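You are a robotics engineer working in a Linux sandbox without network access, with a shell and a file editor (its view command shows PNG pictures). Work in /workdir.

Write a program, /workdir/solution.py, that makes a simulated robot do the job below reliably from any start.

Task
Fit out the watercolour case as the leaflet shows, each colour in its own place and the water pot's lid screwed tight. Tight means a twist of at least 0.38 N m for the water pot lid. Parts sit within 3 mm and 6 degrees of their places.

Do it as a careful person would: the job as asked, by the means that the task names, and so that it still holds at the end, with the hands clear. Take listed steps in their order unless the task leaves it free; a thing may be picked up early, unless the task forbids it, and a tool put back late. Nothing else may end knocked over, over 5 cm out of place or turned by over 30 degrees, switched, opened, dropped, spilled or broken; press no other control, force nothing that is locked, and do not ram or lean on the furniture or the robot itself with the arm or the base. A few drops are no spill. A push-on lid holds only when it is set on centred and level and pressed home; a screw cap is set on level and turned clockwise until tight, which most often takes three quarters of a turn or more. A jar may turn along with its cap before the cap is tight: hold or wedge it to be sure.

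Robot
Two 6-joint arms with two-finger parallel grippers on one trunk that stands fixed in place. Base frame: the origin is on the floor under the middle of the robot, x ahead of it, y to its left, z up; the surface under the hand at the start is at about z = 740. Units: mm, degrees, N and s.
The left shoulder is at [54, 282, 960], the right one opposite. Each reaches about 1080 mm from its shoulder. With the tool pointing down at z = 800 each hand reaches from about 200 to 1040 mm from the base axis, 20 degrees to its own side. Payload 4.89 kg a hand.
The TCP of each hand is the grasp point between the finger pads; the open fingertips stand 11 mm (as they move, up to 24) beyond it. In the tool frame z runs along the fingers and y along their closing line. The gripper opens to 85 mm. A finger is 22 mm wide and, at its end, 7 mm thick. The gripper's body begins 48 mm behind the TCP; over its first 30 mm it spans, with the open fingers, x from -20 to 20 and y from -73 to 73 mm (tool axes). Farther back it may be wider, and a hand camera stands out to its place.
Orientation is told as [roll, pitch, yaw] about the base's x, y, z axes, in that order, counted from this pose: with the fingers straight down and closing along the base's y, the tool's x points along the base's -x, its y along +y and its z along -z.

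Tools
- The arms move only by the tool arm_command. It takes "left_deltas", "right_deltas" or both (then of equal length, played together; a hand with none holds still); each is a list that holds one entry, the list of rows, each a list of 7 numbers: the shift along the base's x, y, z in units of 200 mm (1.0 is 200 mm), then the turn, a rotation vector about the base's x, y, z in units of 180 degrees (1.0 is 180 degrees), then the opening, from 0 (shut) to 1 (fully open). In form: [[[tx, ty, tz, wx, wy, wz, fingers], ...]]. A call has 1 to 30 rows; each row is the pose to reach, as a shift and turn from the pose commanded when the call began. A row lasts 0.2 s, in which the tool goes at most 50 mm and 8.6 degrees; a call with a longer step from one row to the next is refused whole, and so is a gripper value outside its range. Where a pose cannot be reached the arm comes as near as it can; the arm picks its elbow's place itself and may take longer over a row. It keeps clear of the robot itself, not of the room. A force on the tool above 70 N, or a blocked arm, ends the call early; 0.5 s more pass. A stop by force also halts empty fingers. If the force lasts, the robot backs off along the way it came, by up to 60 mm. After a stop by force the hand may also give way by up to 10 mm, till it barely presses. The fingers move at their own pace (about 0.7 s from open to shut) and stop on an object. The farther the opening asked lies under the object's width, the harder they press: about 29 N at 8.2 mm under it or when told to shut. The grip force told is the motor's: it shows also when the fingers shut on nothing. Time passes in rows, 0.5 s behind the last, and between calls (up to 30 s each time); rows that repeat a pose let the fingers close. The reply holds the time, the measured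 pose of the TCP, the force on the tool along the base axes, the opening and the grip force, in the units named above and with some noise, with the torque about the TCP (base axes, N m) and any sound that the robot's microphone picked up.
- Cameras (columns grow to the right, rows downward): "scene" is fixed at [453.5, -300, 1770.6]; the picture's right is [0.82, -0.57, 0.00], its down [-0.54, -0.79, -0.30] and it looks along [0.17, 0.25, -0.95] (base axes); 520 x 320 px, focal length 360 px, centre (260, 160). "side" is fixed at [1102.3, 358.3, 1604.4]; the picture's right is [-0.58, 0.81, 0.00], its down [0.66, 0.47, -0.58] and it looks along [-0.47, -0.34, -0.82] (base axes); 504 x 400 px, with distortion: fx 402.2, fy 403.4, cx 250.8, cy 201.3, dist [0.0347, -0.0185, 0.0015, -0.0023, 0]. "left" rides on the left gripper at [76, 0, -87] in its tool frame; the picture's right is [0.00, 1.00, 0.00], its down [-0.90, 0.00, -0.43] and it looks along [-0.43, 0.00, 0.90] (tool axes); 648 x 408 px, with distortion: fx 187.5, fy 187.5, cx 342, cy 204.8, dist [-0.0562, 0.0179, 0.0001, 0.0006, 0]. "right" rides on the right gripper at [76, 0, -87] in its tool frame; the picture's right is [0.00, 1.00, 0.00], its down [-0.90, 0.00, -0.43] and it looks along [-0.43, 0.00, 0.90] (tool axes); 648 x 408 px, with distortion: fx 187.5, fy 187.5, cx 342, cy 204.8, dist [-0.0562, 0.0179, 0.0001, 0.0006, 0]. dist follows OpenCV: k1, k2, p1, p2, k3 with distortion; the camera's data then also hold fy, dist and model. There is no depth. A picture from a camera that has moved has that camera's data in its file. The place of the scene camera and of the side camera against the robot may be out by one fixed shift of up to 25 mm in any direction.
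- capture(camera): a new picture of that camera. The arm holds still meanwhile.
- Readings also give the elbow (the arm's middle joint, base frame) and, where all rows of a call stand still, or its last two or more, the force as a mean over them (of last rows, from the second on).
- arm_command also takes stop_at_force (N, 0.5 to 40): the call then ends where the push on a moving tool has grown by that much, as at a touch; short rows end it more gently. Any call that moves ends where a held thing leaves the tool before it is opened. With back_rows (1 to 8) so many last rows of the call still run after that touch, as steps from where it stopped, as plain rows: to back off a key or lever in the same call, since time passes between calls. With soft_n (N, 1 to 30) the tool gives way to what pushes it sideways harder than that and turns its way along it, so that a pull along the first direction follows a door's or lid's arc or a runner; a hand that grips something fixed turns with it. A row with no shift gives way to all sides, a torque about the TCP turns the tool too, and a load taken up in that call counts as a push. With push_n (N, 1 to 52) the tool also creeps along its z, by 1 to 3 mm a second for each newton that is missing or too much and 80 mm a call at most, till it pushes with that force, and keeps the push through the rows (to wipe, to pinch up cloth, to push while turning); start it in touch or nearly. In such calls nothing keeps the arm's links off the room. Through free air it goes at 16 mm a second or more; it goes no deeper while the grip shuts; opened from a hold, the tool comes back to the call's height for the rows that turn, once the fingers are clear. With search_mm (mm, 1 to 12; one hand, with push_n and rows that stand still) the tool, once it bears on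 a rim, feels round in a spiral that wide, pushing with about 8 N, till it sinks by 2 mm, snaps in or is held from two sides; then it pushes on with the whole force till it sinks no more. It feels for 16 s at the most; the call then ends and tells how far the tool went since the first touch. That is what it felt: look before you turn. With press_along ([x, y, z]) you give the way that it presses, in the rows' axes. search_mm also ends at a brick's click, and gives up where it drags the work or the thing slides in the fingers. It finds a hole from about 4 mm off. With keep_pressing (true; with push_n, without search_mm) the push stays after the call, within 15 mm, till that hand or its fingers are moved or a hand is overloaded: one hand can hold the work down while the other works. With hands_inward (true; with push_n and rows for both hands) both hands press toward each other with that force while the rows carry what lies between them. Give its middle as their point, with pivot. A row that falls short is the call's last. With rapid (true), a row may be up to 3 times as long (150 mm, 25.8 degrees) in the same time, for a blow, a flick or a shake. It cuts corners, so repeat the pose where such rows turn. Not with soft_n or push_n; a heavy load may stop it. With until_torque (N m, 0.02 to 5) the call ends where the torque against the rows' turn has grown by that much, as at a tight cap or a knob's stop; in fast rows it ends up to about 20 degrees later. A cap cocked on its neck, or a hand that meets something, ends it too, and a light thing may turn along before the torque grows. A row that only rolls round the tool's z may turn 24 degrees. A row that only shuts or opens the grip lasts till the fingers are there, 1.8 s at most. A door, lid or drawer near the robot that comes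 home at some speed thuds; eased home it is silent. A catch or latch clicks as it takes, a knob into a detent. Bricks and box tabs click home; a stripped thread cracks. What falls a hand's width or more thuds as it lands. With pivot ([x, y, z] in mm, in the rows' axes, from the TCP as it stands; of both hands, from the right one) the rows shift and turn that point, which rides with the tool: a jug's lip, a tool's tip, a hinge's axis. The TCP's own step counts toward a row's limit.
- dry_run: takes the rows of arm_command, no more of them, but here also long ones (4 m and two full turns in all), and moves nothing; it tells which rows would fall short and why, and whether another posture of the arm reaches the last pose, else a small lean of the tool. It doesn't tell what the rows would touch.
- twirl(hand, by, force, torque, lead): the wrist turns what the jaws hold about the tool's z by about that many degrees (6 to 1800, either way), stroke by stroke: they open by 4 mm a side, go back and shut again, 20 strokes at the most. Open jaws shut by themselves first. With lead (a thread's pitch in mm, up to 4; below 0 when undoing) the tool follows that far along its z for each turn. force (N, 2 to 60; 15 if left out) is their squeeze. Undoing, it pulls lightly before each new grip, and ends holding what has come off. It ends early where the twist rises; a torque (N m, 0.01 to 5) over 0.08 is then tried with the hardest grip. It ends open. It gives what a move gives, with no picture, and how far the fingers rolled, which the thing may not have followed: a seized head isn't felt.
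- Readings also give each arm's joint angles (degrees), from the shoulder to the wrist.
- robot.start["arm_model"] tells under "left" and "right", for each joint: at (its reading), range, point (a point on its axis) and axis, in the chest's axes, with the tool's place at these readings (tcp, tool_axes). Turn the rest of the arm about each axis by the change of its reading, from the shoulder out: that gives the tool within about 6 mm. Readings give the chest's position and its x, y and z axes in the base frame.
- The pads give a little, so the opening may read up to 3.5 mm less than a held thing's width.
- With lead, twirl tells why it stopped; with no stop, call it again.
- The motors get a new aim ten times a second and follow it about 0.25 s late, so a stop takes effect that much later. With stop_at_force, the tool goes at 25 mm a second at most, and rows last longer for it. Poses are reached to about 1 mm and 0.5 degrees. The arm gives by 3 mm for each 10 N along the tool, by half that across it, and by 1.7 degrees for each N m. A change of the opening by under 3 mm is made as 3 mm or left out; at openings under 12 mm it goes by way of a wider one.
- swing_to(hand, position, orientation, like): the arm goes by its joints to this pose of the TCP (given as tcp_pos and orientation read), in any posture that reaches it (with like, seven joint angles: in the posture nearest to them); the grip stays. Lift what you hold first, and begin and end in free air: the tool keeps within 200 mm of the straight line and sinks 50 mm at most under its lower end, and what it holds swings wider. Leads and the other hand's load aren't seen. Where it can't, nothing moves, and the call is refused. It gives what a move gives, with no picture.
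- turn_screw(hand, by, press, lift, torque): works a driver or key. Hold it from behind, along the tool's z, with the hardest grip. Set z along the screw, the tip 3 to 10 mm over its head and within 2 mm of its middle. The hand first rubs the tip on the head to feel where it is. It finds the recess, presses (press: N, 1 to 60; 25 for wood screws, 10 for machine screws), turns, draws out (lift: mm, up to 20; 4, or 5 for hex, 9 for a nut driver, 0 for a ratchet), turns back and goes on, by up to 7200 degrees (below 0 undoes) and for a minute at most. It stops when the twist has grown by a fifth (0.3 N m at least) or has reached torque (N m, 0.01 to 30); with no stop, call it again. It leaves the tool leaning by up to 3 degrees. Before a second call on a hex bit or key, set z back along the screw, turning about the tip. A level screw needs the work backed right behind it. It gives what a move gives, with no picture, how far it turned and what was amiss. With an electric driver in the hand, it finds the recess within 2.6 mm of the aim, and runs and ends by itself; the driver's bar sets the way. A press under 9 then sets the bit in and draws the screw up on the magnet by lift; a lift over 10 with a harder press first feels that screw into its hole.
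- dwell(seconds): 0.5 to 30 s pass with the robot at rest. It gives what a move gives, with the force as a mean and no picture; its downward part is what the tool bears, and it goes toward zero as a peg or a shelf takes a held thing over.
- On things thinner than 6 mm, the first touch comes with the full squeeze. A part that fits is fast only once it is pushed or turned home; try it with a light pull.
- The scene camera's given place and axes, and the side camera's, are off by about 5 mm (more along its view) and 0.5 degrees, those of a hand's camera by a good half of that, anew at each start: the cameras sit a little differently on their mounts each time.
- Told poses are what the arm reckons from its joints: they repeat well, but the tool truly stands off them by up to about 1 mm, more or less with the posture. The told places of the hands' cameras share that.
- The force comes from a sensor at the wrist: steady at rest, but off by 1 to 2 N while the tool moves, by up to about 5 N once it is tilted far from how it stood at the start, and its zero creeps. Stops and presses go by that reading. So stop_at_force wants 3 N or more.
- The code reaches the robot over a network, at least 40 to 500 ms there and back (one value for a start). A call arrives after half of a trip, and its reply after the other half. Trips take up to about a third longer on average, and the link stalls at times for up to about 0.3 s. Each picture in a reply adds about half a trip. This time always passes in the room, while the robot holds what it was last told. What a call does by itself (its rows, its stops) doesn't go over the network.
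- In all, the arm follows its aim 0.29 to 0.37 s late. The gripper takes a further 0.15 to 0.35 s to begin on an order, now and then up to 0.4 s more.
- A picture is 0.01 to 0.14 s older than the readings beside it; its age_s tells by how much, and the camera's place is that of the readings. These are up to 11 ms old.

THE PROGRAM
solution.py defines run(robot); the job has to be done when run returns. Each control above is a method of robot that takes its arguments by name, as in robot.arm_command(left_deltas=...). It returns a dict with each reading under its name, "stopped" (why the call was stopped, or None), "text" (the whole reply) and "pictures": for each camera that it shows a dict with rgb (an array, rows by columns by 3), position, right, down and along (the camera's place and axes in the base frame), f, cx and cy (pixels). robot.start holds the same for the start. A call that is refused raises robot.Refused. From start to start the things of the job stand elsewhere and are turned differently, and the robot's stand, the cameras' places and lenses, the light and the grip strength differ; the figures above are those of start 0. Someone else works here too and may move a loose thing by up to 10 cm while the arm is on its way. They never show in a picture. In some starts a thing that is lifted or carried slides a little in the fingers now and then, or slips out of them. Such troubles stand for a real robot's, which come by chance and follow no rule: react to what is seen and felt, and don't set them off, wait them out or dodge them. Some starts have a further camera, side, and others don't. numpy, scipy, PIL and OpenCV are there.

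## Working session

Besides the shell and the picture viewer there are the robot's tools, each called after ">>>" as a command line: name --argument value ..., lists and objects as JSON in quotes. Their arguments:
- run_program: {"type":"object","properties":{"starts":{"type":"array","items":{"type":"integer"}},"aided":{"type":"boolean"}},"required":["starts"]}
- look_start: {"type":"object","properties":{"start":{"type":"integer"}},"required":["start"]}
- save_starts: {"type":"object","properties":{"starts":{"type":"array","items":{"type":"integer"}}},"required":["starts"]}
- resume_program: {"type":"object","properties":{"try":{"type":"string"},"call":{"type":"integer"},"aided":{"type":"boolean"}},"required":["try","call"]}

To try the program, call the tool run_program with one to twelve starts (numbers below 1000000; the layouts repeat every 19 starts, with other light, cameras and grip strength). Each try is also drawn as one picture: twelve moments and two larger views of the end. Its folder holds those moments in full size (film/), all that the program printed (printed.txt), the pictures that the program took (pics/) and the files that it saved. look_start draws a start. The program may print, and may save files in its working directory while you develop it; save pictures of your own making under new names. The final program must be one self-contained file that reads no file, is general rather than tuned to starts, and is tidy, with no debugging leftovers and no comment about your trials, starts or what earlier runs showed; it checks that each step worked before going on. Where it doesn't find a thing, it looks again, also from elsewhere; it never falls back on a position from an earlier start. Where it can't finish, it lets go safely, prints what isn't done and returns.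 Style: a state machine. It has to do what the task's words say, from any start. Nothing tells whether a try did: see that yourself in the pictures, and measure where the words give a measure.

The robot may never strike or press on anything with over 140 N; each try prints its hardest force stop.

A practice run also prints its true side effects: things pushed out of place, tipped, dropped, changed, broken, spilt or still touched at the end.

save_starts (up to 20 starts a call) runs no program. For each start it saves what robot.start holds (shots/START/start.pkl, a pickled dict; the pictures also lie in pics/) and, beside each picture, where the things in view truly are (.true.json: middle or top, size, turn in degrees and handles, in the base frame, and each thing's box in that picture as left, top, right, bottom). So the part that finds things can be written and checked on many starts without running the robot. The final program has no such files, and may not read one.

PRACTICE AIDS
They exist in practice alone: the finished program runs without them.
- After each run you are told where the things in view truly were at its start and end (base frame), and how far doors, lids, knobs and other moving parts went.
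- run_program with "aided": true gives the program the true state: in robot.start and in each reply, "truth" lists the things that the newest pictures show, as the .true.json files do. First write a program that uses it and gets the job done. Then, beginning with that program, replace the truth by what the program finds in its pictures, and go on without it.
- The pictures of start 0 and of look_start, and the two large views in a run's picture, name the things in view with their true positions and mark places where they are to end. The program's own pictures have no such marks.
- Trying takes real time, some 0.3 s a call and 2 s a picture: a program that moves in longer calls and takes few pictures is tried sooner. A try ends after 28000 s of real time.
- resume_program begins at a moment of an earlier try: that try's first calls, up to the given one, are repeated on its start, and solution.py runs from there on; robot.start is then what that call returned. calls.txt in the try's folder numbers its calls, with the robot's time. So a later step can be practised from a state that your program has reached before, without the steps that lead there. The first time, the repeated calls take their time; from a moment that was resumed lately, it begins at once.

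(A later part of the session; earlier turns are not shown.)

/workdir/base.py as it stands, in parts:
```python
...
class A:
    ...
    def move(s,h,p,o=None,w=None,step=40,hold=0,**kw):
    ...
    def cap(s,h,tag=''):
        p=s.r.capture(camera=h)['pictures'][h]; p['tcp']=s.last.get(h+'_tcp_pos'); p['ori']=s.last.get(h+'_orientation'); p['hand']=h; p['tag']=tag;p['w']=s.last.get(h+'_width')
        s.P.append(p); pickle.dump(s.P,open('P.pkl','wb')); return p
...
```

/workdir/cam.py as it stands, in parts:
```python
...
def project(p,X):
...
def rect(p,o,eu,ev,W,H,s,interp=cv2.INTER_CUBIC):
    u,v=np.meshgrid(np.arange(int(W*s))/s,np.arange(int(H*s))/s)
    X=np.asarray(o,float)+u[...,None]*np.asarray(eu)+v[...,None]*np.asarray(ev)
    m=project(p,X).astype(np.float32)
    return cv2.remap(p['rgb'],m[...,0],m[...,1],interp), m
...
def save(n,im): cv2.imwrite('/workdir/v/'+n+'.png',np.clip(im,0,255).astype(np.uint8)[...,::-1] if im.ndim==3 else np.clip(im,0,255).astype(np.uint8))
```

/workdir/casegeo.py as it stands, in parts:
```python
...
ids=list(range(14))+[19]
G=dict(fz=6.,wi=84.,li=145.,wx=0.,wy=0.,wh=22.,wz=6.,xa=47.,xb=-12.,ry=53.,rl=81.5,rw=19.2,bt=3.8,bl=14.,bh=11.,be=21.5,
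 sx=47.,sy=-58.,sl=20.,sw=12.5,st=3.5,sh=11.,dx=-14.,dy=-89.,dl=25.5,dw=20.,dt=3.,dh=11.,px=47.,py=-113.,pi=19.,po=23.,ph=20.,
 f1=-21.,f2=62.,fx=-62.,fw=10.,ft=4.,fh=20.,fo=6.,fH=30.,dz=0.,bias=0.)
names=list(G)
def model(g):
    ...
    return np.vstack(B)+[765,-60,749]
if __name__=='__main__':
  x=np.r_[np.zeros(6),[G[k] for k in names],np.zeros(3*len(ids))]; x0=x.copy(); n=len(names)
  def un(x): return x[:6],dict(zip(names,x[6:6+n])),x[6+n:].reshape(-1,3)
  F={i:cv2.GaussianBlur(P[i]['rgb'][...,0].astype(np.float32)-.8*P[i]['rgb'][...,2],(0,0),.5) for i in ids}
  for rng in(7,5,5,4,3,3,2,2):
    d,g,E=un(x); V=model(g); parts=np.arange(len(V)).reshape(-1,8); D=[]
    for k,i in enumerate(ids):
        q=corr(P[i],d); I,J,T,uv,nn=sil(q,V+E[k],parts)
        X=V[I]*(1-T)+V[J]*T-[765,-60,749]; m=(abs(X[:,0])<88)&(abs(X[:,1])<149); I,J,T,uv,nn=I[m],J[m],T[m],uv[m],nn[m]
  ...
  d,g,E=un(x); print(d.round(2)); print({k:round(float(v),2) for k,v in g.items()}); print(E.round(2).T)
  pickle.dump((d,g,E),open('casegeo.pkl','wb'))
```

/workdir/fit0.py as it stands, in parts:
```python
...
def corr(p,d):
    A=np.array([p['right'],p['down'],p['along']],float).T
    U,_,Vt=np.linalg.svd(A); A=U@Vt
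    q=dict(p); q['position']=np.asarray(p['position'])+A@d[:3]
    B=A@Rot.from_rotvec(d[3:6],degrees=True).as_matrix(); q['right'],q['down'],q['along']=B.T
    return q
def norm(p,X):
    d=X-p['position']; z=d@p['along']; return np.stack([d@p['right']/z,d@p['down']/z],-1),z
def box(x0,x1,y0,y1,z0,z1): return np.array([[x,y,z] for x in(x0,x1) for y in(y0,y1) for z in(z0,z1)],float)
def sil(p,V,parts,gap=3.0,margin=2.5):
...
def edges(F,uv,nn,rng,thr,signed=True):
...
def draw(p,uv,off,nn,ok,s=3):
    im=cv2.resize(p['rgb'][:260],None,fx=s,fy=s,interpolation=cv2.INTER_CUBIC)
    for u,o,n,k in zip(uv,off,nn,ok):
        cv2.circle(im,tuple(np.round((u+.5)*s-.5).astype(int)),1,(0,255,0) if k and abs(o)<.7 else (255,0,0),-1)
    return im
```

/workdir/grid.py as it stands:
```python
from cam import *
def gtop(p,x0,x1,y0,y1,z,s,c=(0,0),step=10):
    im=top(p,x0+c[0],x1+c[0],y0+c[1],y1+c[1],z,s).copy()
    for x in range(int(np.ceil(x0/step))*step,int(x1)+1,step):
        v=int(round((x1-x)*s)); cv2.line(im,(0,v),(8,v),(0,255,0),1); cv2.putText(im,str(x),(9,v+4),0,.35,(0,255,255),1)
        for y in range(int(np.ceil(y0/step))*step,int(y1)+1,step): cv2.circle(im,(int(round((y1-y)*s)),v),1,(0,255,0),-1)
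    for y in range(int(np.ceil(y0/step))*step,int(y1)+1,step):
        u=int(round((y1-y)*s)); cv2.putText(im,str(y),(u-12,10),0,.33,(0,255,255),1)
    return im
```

>>> run_program --starts '[0]'

```text
start 0: the program ran to its end; ended at 171 s after 117 calls; force stops 0; side effects: none; picture: runs/004_start0/film.png
truly, at the start (base frame, mm): watercolour case middle [765.0, -60.0, 760.0], turned -90.0 degrees; pan rail middle [630.0, -345.0, 753.0], turned -90.0 degrees; white paint pan middle [837.0, 186.0, 756.0], turned 53.0 degrees; yellow paint pan middle [666.0, 286.0, 756.0], turned 30.0 degrees; orange paint pan middle [789.0, 123.0, 756.0], turned -166.0 degrees; red paint pan middle [675.0, 196.0, 756.0], turned -107.0 degrees; pink paint pan middle [591.0, 305.0, 756.0], turned -35.0 degrees; purple paint pan middle [649.0, 366.0, 756.0], turned -180.0 degrees; pan rail middle [700.0, -345.0, 753.0], turned -90.0 degrees; blue paint pan middle [714.0, 262.0, 756.0], turned 160.0 degrees; teal paint pan middle [570.0, 194.0, 749.0], turned 118.0 degrees; green paint pan middle [583.0, 258.0, 753.0], turned 105.0 degrees; beige paint pan middle [709.0, 355.0, 756.0], turned -151.0 degrees; brown paint pan middle [806.0, 309.0, 756.0], turned 12.0 degrees; black paint pan middle [820.0, 356.0, 756.0], turned 68.0 degrees; china mixing dish middle [834.0, -445.0, 756.0], turned -73.0 degrees
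truly, at the end (base frame, mm): watercolour case middle [765.0, -60.0, 760.0], turned -90.0 degrees; pan rail middle [630.0, -345.0, 753.0], turned -90.0 degrees; white paint pan middle [837.0, 186.0, 756.0], turned 53.0 degrees; yellow paint pan middle [666.0, 286.0, 756.0], turned 30.0 degrees; orange paint pan middle [789.0, 123.0, 756.0], turned -166.0 degrees; red paint pan middle [675.0, 196.0, 756.0], turned -107.0 degrees; pink paint pan middle [591.0, 305.0, 756.0], turned -35.0 degrees; purple paint pan middle [649.0, 366.0, 756.0], turned -180.0 degrees; pan rail middle [700.0, -345.0, 753.0], turned -90.0 degrees; blue paint pan middle [714.0, 262.0, 756.0], turned 160.0 degrees; teal paint pan middle [570.0, 194.0, 749.0], turned 118.0 degrees; green paint pan middle [583.0, 258.0, 753.0], turned 104.0 degrees; beige paint pan middle [709.0, 355.0, 756.0], turned -151.0 degrees; brown paint pan middle [806.0, 309.0, 756.0], turned 12.0 degrees; black paint pan middle [820.0, 356.0, 756.0], turned 68.0 degrees; china mixing dish middle [834.0, -445.0, 756.0], turned -73.0 degrees
y as much as was asked; the commanded pose now lies on the row's line, as far along as the tool got 145.6
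TOUCH rail 0 0.0 [700.0, -332.0, 775.9] [700.0, -332.0, 776.0] [0.7, 0.7, 0.2] stopped in row 18 (right hand): the force on the tool changed by as much as was asked; the commanded pose now lies on the row's line, as far along as the tool got
right [ 700 -332  820] err [ 0.1 -0.1  0.2] [-0.  -0.1 -0. ] F [0.1, 0.8, -0.7] T [-0.1, 0.02, 0.01] w 0.0 23.3 None 148.0
right [ 765 -290  850] err [ 0.3  0.3 -0.3] [ 0.   0.1 -0. ] F [0.1, 0.6, -0.7] T [-0.07, 0.01, 0.01] w 0.0 23.5 None 149.3
right [ 700 -520  805] err [ 0.  -0.3 -0.2] [ 0.1 -0.  -0.1] F [0.8, 0.5, -0.1] T [-0.06, 0.12, 0.0] w 0.0 23.3 None 152.2
right [ 700 -520  775] err [ 0.1 -0.1 -0.3] [ 0.2 -0.  -0.1] F [0.7, 0.4, -0.4] T [-0.05, 0.09, 0.0] w 0.0 23.4 None 153.1
right [ 700 -520  750] err [ 0.   0.1 14.1] [ 0.1 -0.  -0.1] F [0.1, 0.5, 0.7] T [-0.06, 0.05, 0.01] w 0.0 23.7 stopped in row 15 (right hand): the force on the tool changed by as much as was asked; the commanded pose now lies on the row's line, as far along as the tool got 156.6
TOUCH table 0 0.0 [700.0, -519.9, 764.1] [700.0, -519.9, 764.1] [0.3, 0.6, 0.1] stopped in row 15 (right hand): the force on the tool changed by as much as was asked; the commanded pose now lies on the row's line, as far along as the tool got
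right [ 700 -520  805] err [ 0.   0.1 -1.1] [-0.  -0.1 -0. ] F [0.5, 0.4, -0.5] T [-0.04, 0.08, 0.0] w 0.0 23.6 None 159.2
right [ 765 -500  900] err [-0.4 -0.1  0. ] [ 0.   0.1 -0. ] F [0.2, 0.6, -1.0] T [-0.08, 0.03, 0.01] w 0.0 23.5 None 160.6
right [ 834 -445  825] err [-0.5 -0.2 -0.2] [ 0.2 -0.  -0.1] F [0.0, 0.7, -0.4] T [-0.09, 0.01, 0.01] w 0.0 23.2 None 162.7
right [ 834 -445  795] err [-0.3 -0.2  0.1] [ 0.2 -0.  -0.1] F [0.2, 0.4, -0.6] T [-0.06, 0.03, 0.01] w 0.0 23.1 None 163.6
right [ 834 -445  770] err [-0.4 -0.2  6.8] [ 0.1 -0.  -0.1] F [0.1, 0.7, 0.8] T [-0.09, 0.02, 0.01] w 0.0 23.3 stopped in row 22 (right hand): the force on the tool changed by as much as was asked; the commanded pose now lies on the row's line, as far along as the tool got 168.5
TOUCH dish 0 0.0 [833.6, -445.2, 776.8] [833.6, -445.2, 776.8] [0.1, 0.9, 0.4] stopped in row 22 (right hand): the force on the tool changed by as much as was asked; the commanded pose now lies on the row's line, as far along as the tool got
right [ 834 -445  825] err [-0.2 -0.1 -0.2] [0. 0. 0.] F [0.3, 0.9, -0.3] T [-0.12, 0.04, 0.0] w 0.0 22.6 None 170.9
```

```bash
cd /workdir; grep TOUCH runs/004_start0/printed.txt | cut -c1-125;  python3 - <<'E'
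import pickle,cv2,numpy as np
from cam import *
P=pickle.load(open('runs/004_start0/P.pkl','rb'))
ims=[cv2.resize(P[i]['rgb'][130:330,220:460],None,fx=2,fy=2,interpolation=cv2.INTER_CUBIC) for i in [0,3,4,5,8,9,12,16]]
ims=[255*(i/255)**.6 for i in ims]
save('a',np.vstack([np.hstack(ims[i:i+4]) for i in range(0,len(ims),4)]))
E
```

```text
TOUCH mat 0 0.0 [630.0, -204.9, 773.0] [630.0, -204.9, 773.0] [0.3, 0.0, 0.5] stopped in row 11 (right hand): the force on th
TOUCH mat 12 11.9 [629.6, -205.2, 773.3] [629.6, -205.2, 773.3] [-0.1, 0.1, 0.4] stopped in row 10 (right hand): the force on
TOUCH mat 20 20.2 [630.0, -204.5, 773.4] [630.0, -204.5, 773.4] [0.2, 0.3, 0.5] stopped in row 10 (right hand): the force on 
TOUCH mat 30 29.9 [630.4, -205.1, 772.5] [630.4, -205.1, 772.5] [0.3, 0.2, 0.3] stopped in row 11 (right hand): the force on 
TOUCH mat 38 38.2 [630.4, -205.0, 771.6] [630.4, -205.0, 771.6] [0.2, 0.3, 0.2] stopped in row 12 (right hand): the force on 
TOUCH mat 46 46.1 [629.9, -205.7, 770.7] [629.9, -205.6, 770.7] [0.0, -0.1, 0.2] stopped in row 12 (right hand): the force on
TOUCH mat 60 60.1 [629.6, -203.9, 767.8] [629.7, -203.9, 767.8] [0.0, 0.3, 0.3] stopped in row 16 (right hand): the force on 
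TOUCH mat 72 72.4 [631.1, -205.6, 776.3] [630.0, -205.6, 776.5] [-0.3, 0.9, 3.1] stopped in row 5 (right hand): the force on 
TOUCH mat 85 85.7 [630.0, -205.0, 777.2] [629.1, -204.9, 777.7] [-0.1, 1.1, 3.8] stopped in row 5 (right hand): the force on 
TOUCH floor 0 0.0 [779.1, -9.8, 781.2] [779.1, -9.8, 781.2] [0.1, 0.0, 0.1] stopped in row 15 (right hand): the force on the 
TOUCH wall 0 0.0 [676.9, -150.7, 791.0] [676.9, -150.7, 791.0] [0.2, 0.6, 0.0] stopped in row 11 (right hand): the force on t
TOUCH wall2 0 0.0 [765.2, -208.1, 791.0] [765.2, -208.1, 791.0] [0.3, 0.3, -0.1] stopped in row 13 (right hand): the force on
TOUCH ring 0 0.0 [811.9, -153.2, 788.0] [811.9, -153.2, 788.0] [0.1, 0.6, 0.1] stopped in row 16 (right hand): the force on t
TOUCH dishrim 0 0.0 [748.1, -120.4, 784.9] [748.1, -120.4, 784.9] [0.2, 0.5, 0.3] stopped in row 19 (right hand): the force o
TOUCH brk 0 0.0 [749.0, -87.7, 786.1] [749.0, -87.7, 786.1] [0.1, 0.5, -0.3] stopped in row 18 (right hand): the force on the
TOUCH fork 0 0.0 [701.7, -79.9, 792.7] [701.8, -79.9, 792.9] [0.0, 0.5, 0.1] stopped in row 13 (right hand): the force on the
TOUCH rail 0 0.0 [700.0, -332.0, 775.9] [700.0, -332.0, 776.0] [0.7, 0.7, 0.2] stopped in row 18 (right hand): the force on t
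TOUCH table 0 0.0 [700.0, -519.9, 764.1] [700.0, -519.9, 764.1] [0.3, 0.6, 0.1] stopped in row 15 (right hand): the force on 
TOUCH dish 0 0.0 [833.6, -445.2, 776.8] [833.6, -445.2, 776.8] [0.1, 0.9, 0.4] stopped in row 22 (right hand): the force on t
```

View /workdir/v/a.png

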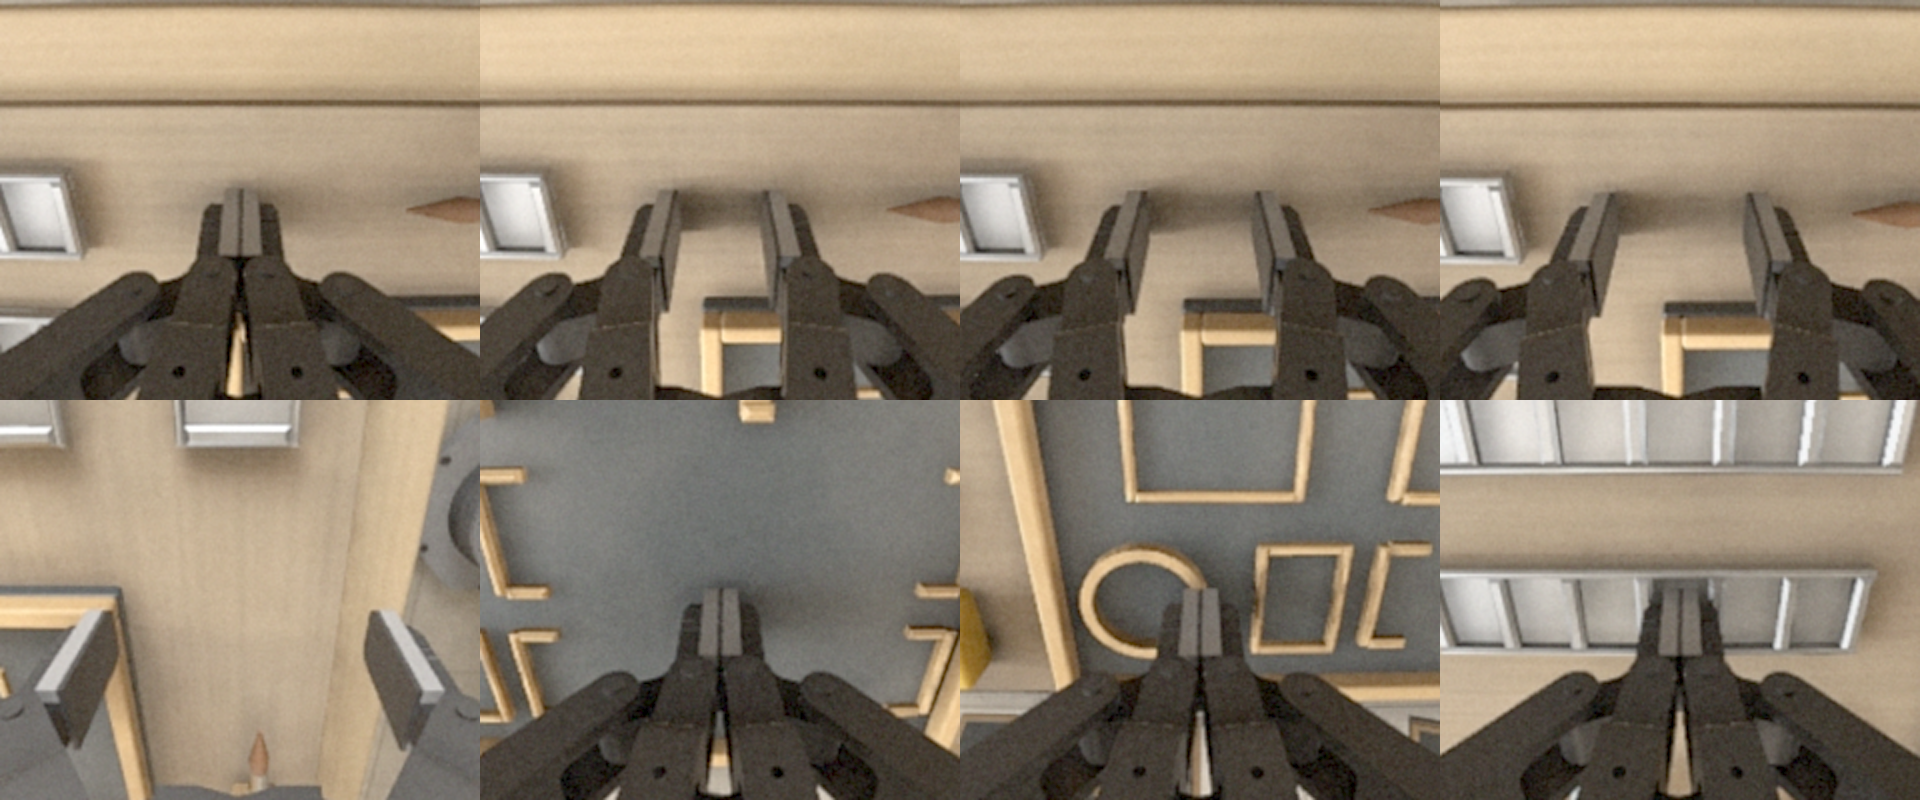

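```bash
cd /workdir
python3 - <<'E'
s=open('casegeo.py').read()
s=s.replace("G=dict(fz=6.","G0=dict(fz=6.").replace("names=list(G)","G=dict(G0); d0,G,_=pickle.load(open('casegeo.pkl','rb')); G.update(f=0,cx=0,cy=0,k1=0); names=list(G)")
s=s.replace("x=np.r_[np.zeros(6)","x=np.r_[d0").replace("(7,5,5,4,3,3,2,2)","(2,2,2)")
s=s.replace("corr(P[i],d)","cc(P[i],d,g)").replace("if __name__","def cc(p,d,g):\n    q=corr(p,d); q['f']=q['fy']=p['f']+g['f']; q['cx']=p['cx']+g['cx']; q['cy']=p['cy']+g['cy']; q['dist']=p['dist']+[g['k1']*.01,0,0,0,0]; return q\nif __name__").replace("open('casegeo.pkl','wb')","open('casegeo2.pkl','wb')")
open('casegeo2.py','w').write(s)
E
python3 casegeo2.py; python3 - <<'E'
from fit0 import *
P=pickle.load(open('runs/003_start0/P.pkl','rb')); d=pickle.load(open('casegeo.pkl','rb'))[0]
def crop(i,X,mm=40,S=380):
    q=corr(P[i],d); X=np.array(X,float); a=X-q['position']; a/=np.linalg.norm(a); r=np.cross(a,[0,0,1.]) if abs(a[2])<.97 else np.array([0,-1.,0]); r-=a*(r@a); r/=np.linalg.norm(r); dn=np.cross(a,r)
    return rect(q,X-r*mm-dn*mm,r,dn,2*mm,2*mm,S/2/mm)[0][:S,:S]
rows=[[crop(i,X) for i in I] for X,I in [((812,-368,770),(5,19,20,21,22)),((768,-263,755),(0,5,19,22,23)),((828,-255,757),(5,19,21,22,23)),((834,-445,756),(19,20,21,22,23))]]
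save('a',np.vstack([np.hstack(r) for r in rows]))
E
```

```text
2 9157 0.18840360143345414
2 9155 0.19508927153991104
2 9135 0.19633621622335284
[ 0.52 -0.69 -6.49 -0.03  0.02 -0.02]
{'fz': 9.11, 'wi': 84.47, 'li': 145.1, 'wx': 0.57, 'wy': -0.35, 'wh': 17.03, 'wz': 9.39, 'xa': 45.64, 'xb': -15.51, 'ry': 55.3, 'rl': 80.83, 'rw': 19.16, 'bt': 3.71, 'bl': 14.56, 'bh': 12.35, 'be': 21.9, 'sx': 46.62, 'sy': -56.49, 'sl': 20.73, 'sw': 13.69, 'st': 2.8, 'sh': 12.9, 'dx': -16.56, 'dy': -88.43, 'dl': 26.73, 'dw': 20.76, 'dt': 2.73, 'dh': 11.65, 'px': 46.7, 'py': -114.41, 'pi': 19.93, 'po': 23.68, 'ph': 15.6, 'f1': -20.38, 'f2': 59.49, 'fx': -63.47, 'fw': 9.88, 'ft': 4.06, 'fh': 14.21, 'fo': 6.08, 'fH': 21.1, 'dz': 0.0, 'bias': 0.11, 'f': 0.7, 'cx': -1.0, 'cy': -0.1, 'k1': -0.02}
[[ 0.48  0.32  0.25  0.07 -0.21  0.04 -0.1  -0.07 -0.13  0.23 -0.01 -0.1
  -0.01 -0.01 -0.02]
 [-0.46 -0.01 -0.01  0.26 -0.03 -0.13  0.04 -0.14  0.01 -0.03  0.03  0.04
   0.13 -0.04  0.11]
 [-0.02  0.1   0.11 -0.23 -0.11 -0.31  0.31  0.    0.05  0.19  0.05 -0.09
  -0.23  0.24 -0.41]]
```

View /workdir/v/a.png

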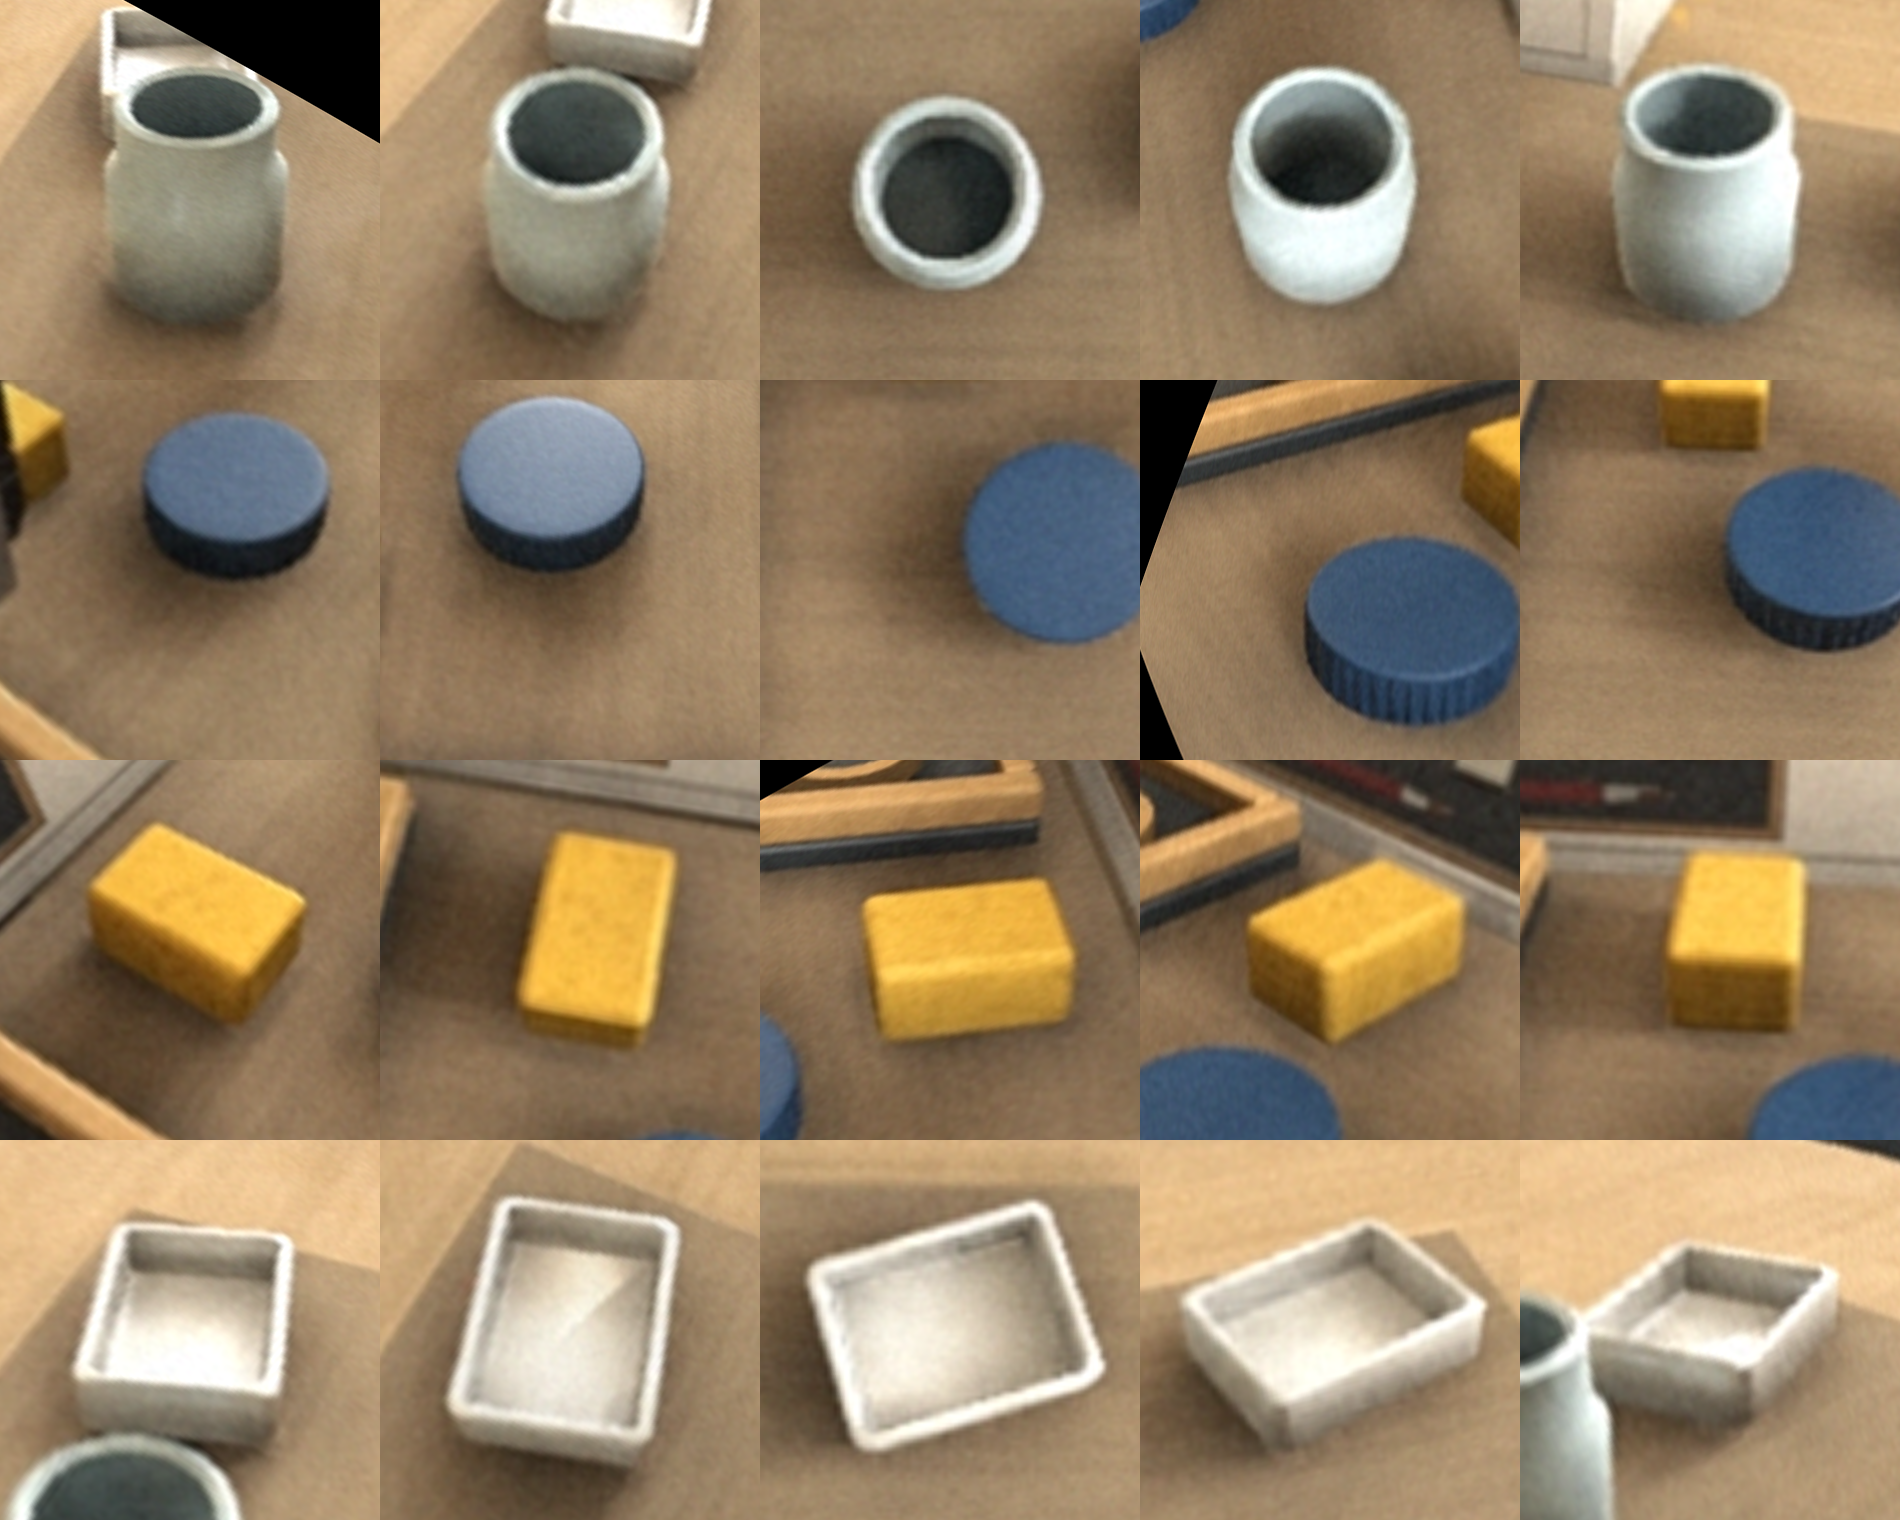

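```bash
cd /workdir; cat > objgeo.py <<'E'
from fit0 import *
P=pickle.load(open('runs/003_start0/P.pkl','rb')); d=pickle.load(open('casegeo.pkl','rb'))[0]
def cyl(r0,r1,z0,z1,n=48):
    a=np.arange(n)*2*np.pi/n
    return np.vstack([np.c_[r*np.cos(a),r*np.sin(a),np.full(n,z)] for r,z in((r0,z0),(r1,z1))])
def place(V,g): return V@Rot.from_euler('z',g.get('yaw',0),degrees=True).as_matrix().T+[g['x'],g['y'],749]
def fit(name,model,G,ids,feat,d=d,rngs=(6,4,3,2,2),signed=True):
    names=list(G); x=np.array([G[k] for k in names],float); x0=x.copy()
    Q={i:corr(P[i],d) for i in ids}; F={i:cv2.GaussianBlur(feat(P[i]['rgb'].astype(np.float32)),(0,0),.5) for i in ids}
    def VV(x): g=dict(zip(names,x)); return place(np.vstack(model(g)),g)
    L=[len(b) for b in model(G)]; parts=np.split(np.arange(sum(L)),np.cumsum(L)[:-1])
    for rng in rngs:
        V=VV(x); D=[]; ims=[]
        for i in ids:
            I,J,T,uv,nn=sil(Q[i],V,parts,gap=2,margin=1); off,ok=edges(F[i],uv,nn,rng,3,signed); D.append((I[ok],J[ok],T[ok],(uv+off[:,None]*nn)[ok],nn[ok]))
            im=draw(P[i],uv,off,nn,ok,4); c=np.clip((uv.mean(0)*4).astype(int),150,[2400,880]); ims.append(im[c[1]-150:c[1]+150,c[0]-150:c[0]+150])
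        def res(x):
            V=VV(x); return np.r_[np.concatenate([((project(Q[i],V[I]*(1-T)+V[J]*T)-m)*nn).sum(1) for i,(I,J,T,m,nn) in zip(ids,D)]),(x-x0)*.05]
        s=least_squares(res,x,loss='soft_l1',f_scale=.3); x=s.x
    print(name,np.median(abs(s.fun)).round(2),{k:round(float(v),2) for k,v in zip(names,x)})
    return np.hstack((ims+ims)[:6])
blue=lambda a:(a[...,2]-a[...,0])/(a.sum(2)+30)*400
R=[]
R.append(fit('pot',lambda g:[cyl(g['r0'],g['r'],0,3),cyl(g['r'],g['r'],3,g['h1']),cyl(g['r'],g['rn'],g['h1'],g['h2']),cyl(g['rn'],g['rn'],g['h2'],g['h'])],dict(x=811,y=-369,r0=16,r=18.5,h1=33,h2=37,rn=16,h=46),[18,19,20,21,22,23,12],blue))
R.append(fit('lid',lambda g:[cyl(g['r'],g['r'],0,g['h'])],dict(x=772,y=-283,r=20.5,h=13),[0,5,18,19,20,21,22,23],blue,rngs=(10,8,6,4,2,2)))
R.append(fit('sponge',lambda g:[box(-g['a'],g['a'],-g['b'],g['b'],0,g['h'])],dict(x=832,y=-260,yaw=0,a=20,b=13,h=20),[5,19,20,21,22,23],lambda a:(a[...,0]+a[...,1]-2*a[...,2])/(a.sum(2)+30)*200))
R.append(fit('dish',lambda g:[box(-g['a'],g['a'],-g['b'],g['b'],0,g['h'])],dict(x=834,y=-445,yaw=-73,a=26,b=20,h=15),[19,20,21,22],blue))
R.append(fit('rail',lambda g:[box(-g['a'],g['a'],-g['b'],g['b'],0,g['h'])],dict(x=700,y=-345,yaw=90,a=80.5,b=18.5,h=8),[17,18,0,14],blue))
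def brush(g):
    pr=[(0,g['r0']),(g['l1'],g['r']),(g['l2'],g['r2']),(g['l3'],g['r3']),(g['l4'],g['r4']),(g['l5'],.3)]
    return [cyl(a[1],b[1],a[0],b[0],12)[:,[0,2,1]]*[1,-1,1]+[0,0,g['h']] for a,b in zip(pr,pr[1:])]
R.append(fit('brush',brush,dict(x=621,y=32,yaw=0,h=16,r0=2,l1=25,r=5,l2=108,r2=4.5,l3=133,r3=3,l4=139,r4=4,l5=154),[14,15,16],lambda a:a,signed=False))
save('a',np.vstack(R))
from grid import gtop
save('b',np.vstack([gtop(corr(P[15],d),-170,-120,-110,110,766,8,(765,-60)),gtop(corr(P[17],d),-165,-105,-375,-155,755,8,(765,-60)),gtop(corr(P[18],d),-95,-35,-375,-155,755,8,(765,-60))]))
E
python3 objgeo.py
```

```text
pot 0.22 {'x': 810.47, 'y': -367.54, 'r0': 17.02, 'r': 19.39, 'h1': 26.76, 'h2': 32.14, 'rn': 16.86, 'h': 42.11}
lid 0.45 {'x': 773.56, 'y': -286.31, 'r': 20.03, 'h': 13.23}
sponge 0.45 {'x': 830.68, 'y': -260.23, 'yaw': 0.52, 'a': 19.46, 'b': 12.56, 'h': 20.34}
dish 0.27 {'x': 834.55, 'y': -445.61, 'yaw': -73.42, 'a': 26.05, 'b': 20.06, 'h': 14.66}
rail 0.35 {'x': 700.53, 'y': -345.66, 'yaw': 90.01, 'a': 79.62, 'b': 17.88, 'h': 8.51}
brush 0.27 {'x': 621.47, 'y': 31.17, 'yaw': -0.03, 'h': 14.76, 'r0': 2.21, 'l1': 33.25, 'r': 5.27, 'l2': 148.76, 'r2': 5.18, 'l3': 133.82, 'r3': -9.31, 'l4': 138.91, 'r4': 1.3, 'l5': 157.56}/workdir/objgeo.py:16: RuntimeWarning: Mean of empty slice.
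  im=draw(P[i],uv,off,nn,ok,4); c=np.clip((uv.mean(0)*4).astype(int),150,[2400,880]); ims.append(im[c[1]-150:c[1]+150,c[0]-150:c[0]+150])
numpy/_core/_methods.py:136: RuntimeWarning: invalid value encountered in divide
  ret = um.true_divide(
/workdir/objgeo.py:16: RuntimeWarning: invalid value encountered in cast
  im=draw(P[i],uv,off,nn,ok,4); c=np.clip((uv.mean(0)*4).astype(int),150,[2400,880]); ims.append(im[c[1]-150:c[1]+150,c[0]-150:c[0]+150])
```

View /workdir/v/b.png

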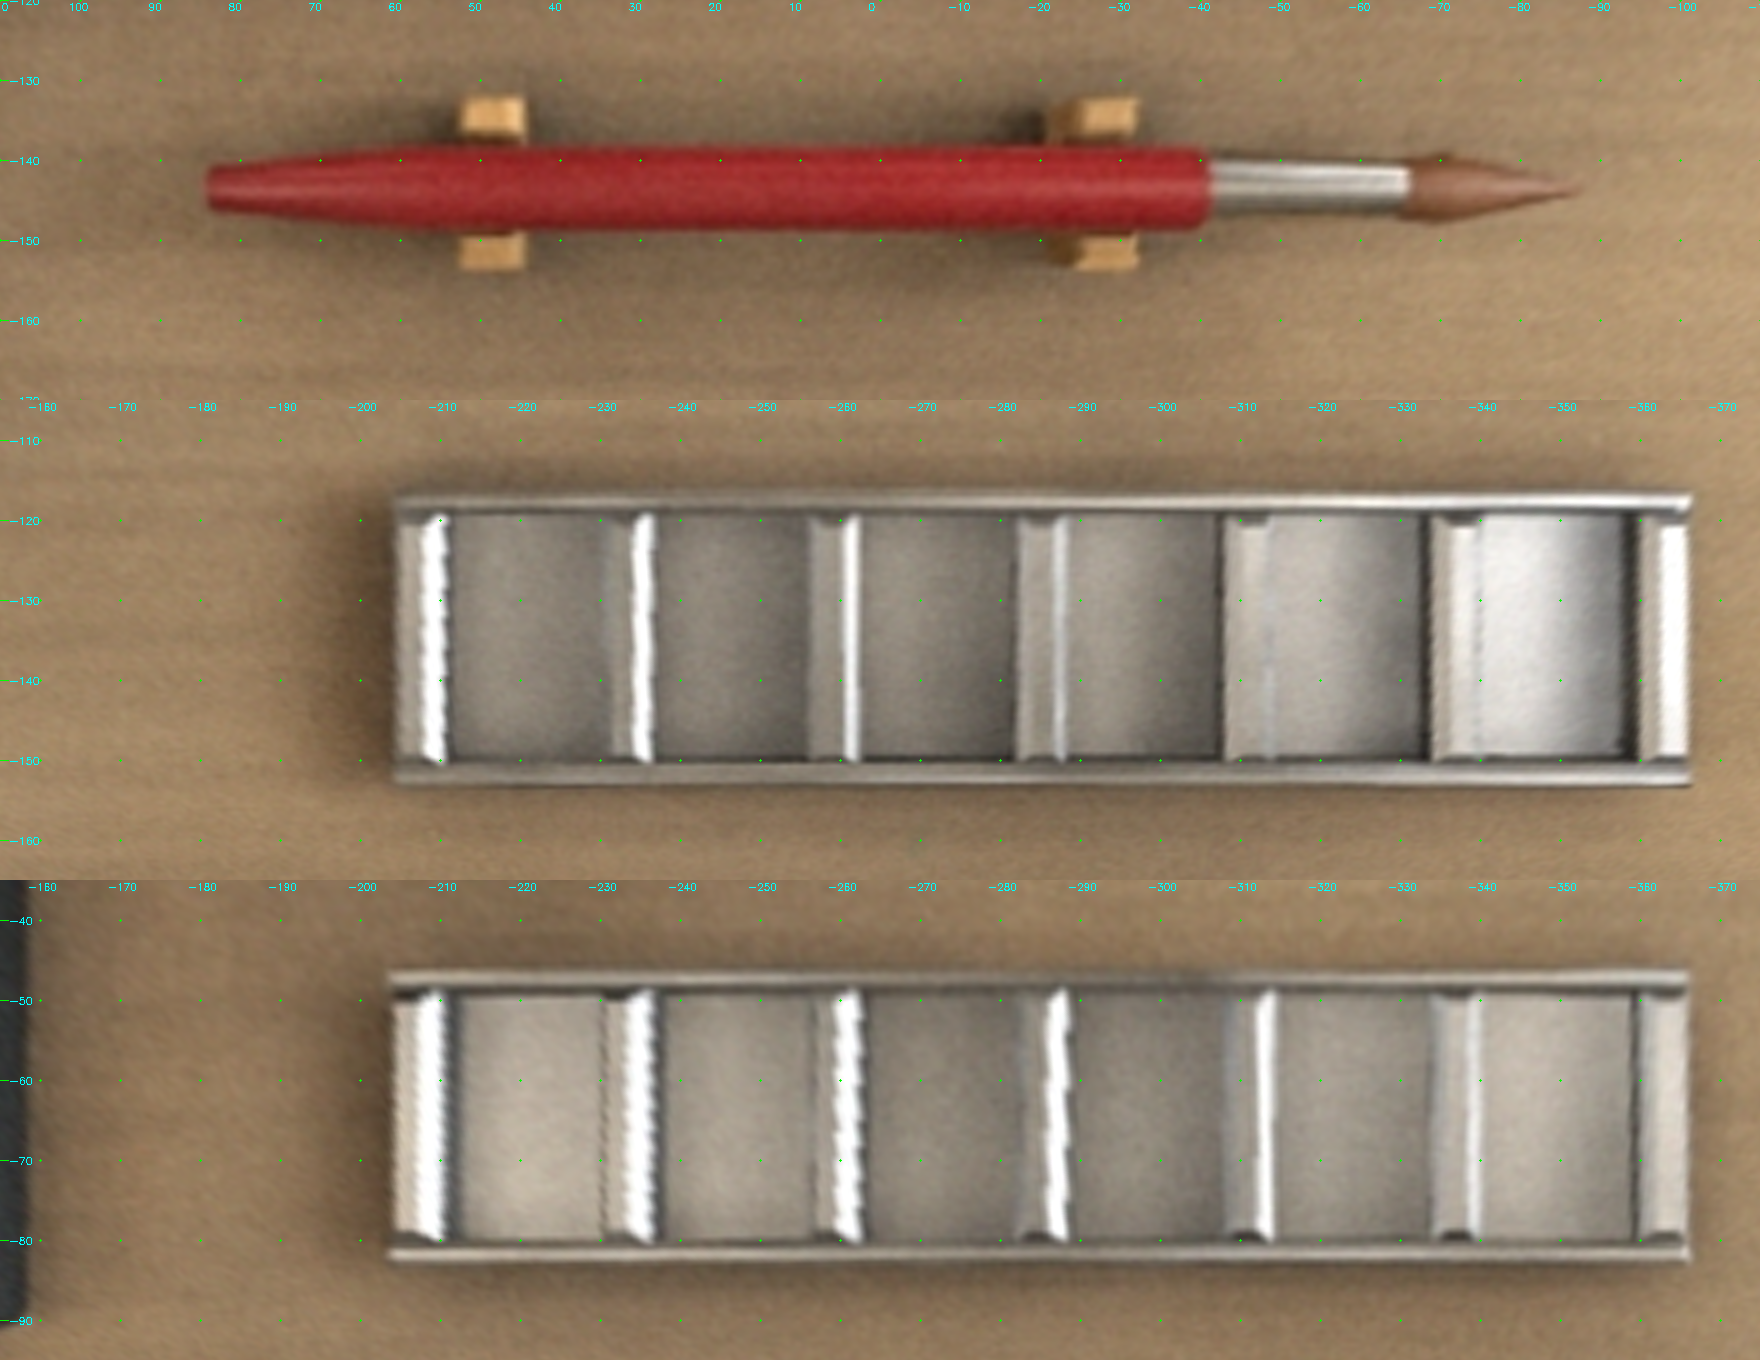

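```bash
cd /workdir
cat base.py > solution.py; cat >> solution.py <<'E'
def tip(w): return 24.3-57.15+np.sqrt(57.15**2-(w/2-5.5)**2)
def run(robot):
    a=A(robot); C=np.array([765.5,-60.4])
    a.move('left',[650,400,1050],[0,0,0])
    def pp(h,tag,p,yaw,w,z0,gz,q,yaw2,z1,op=12,sq=10,release=True):
        print('##',tag)
        a.move(h,[*p,850],[0,0,yaw],w=w+op)
        a.move(h,[*p,z0+gz+tip(w)+15]);a.move(h,[*p,z0+gz+tip(w)],step=5)
        a.move(h,a.cmd[h][0],w=max(0,w-sq),hold=2); a.cap(h,tag)
        a.move(h,[*p,850]); a.cap(h,tag)
        a.move(h,[*q,850],[0,0,yaw2])
        z=z1+gz+tip(w)
        a.move(h,[*q,z+14],step=20); a.cap(h,tag)
        L=a.move(h,[*q,z-3],step=1,stop_at_force=5)
        print('SEAT',tag,L[h+'_tcp_pos'][2]-z)
        if release:
            a.move(h,a.cmd[h][0],w=w+7,hold=2)
            a.move(h,[*q,850]); a.cap(h,tag)
    pp('right','rail',(700.5,-345.5),90,37,749,2,C+[45,55.5],90,757+4)
    pp('right','rail',(630.5,-345.5),90,37,749,2,C+[-16,55.5],90,757+4)
    a.move('right',[700,-300,900],[0,0,0])
    pp('left','pan',(666,286),30,30,749,6.5,C+[45,55.5+39],-90+180,760)
    pp('left','pan',(675,196),73,30,749,6.5,C+[45,55.5-13],90,760)
    a.move('left',[650,400,1000],[0,0,0])
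    pp('right','sponge',(830.7,-260.2),0.5,26,749,7,C+[46,-56.3],0,757,sq=4)
    pp('right','dish',(834.5,-445.6),106.6,40,749,6,C+[-17,-88.2],90,757)
    pp('right','pot',(810.5,-367.5),0,38.6,749,14,C+[46,-114.2],0,757)
    pp('right','lid',(773.6,-286.3),90,40.5,749,3,C+[46,-114.2],90,788,release=False)
    h='right'
    for k in range(6):
        L=a.move(h,a.cmd[h][0],Rot.from_euler('z',-30,degrees=True)*a.cmd[h][1],push_n=10)
        a.cmd[h]=(np.array([*a.cmd[h][0][:2],L[h+'_tcp_pos'][2]]),a.cmd[h][1])
    a.cap(h,'lid')
    L=robot.twirl(hand=h,by=400,force=30,torque=0.5,lead=2); print(L['text'])
E
```

```text
(no output)
```

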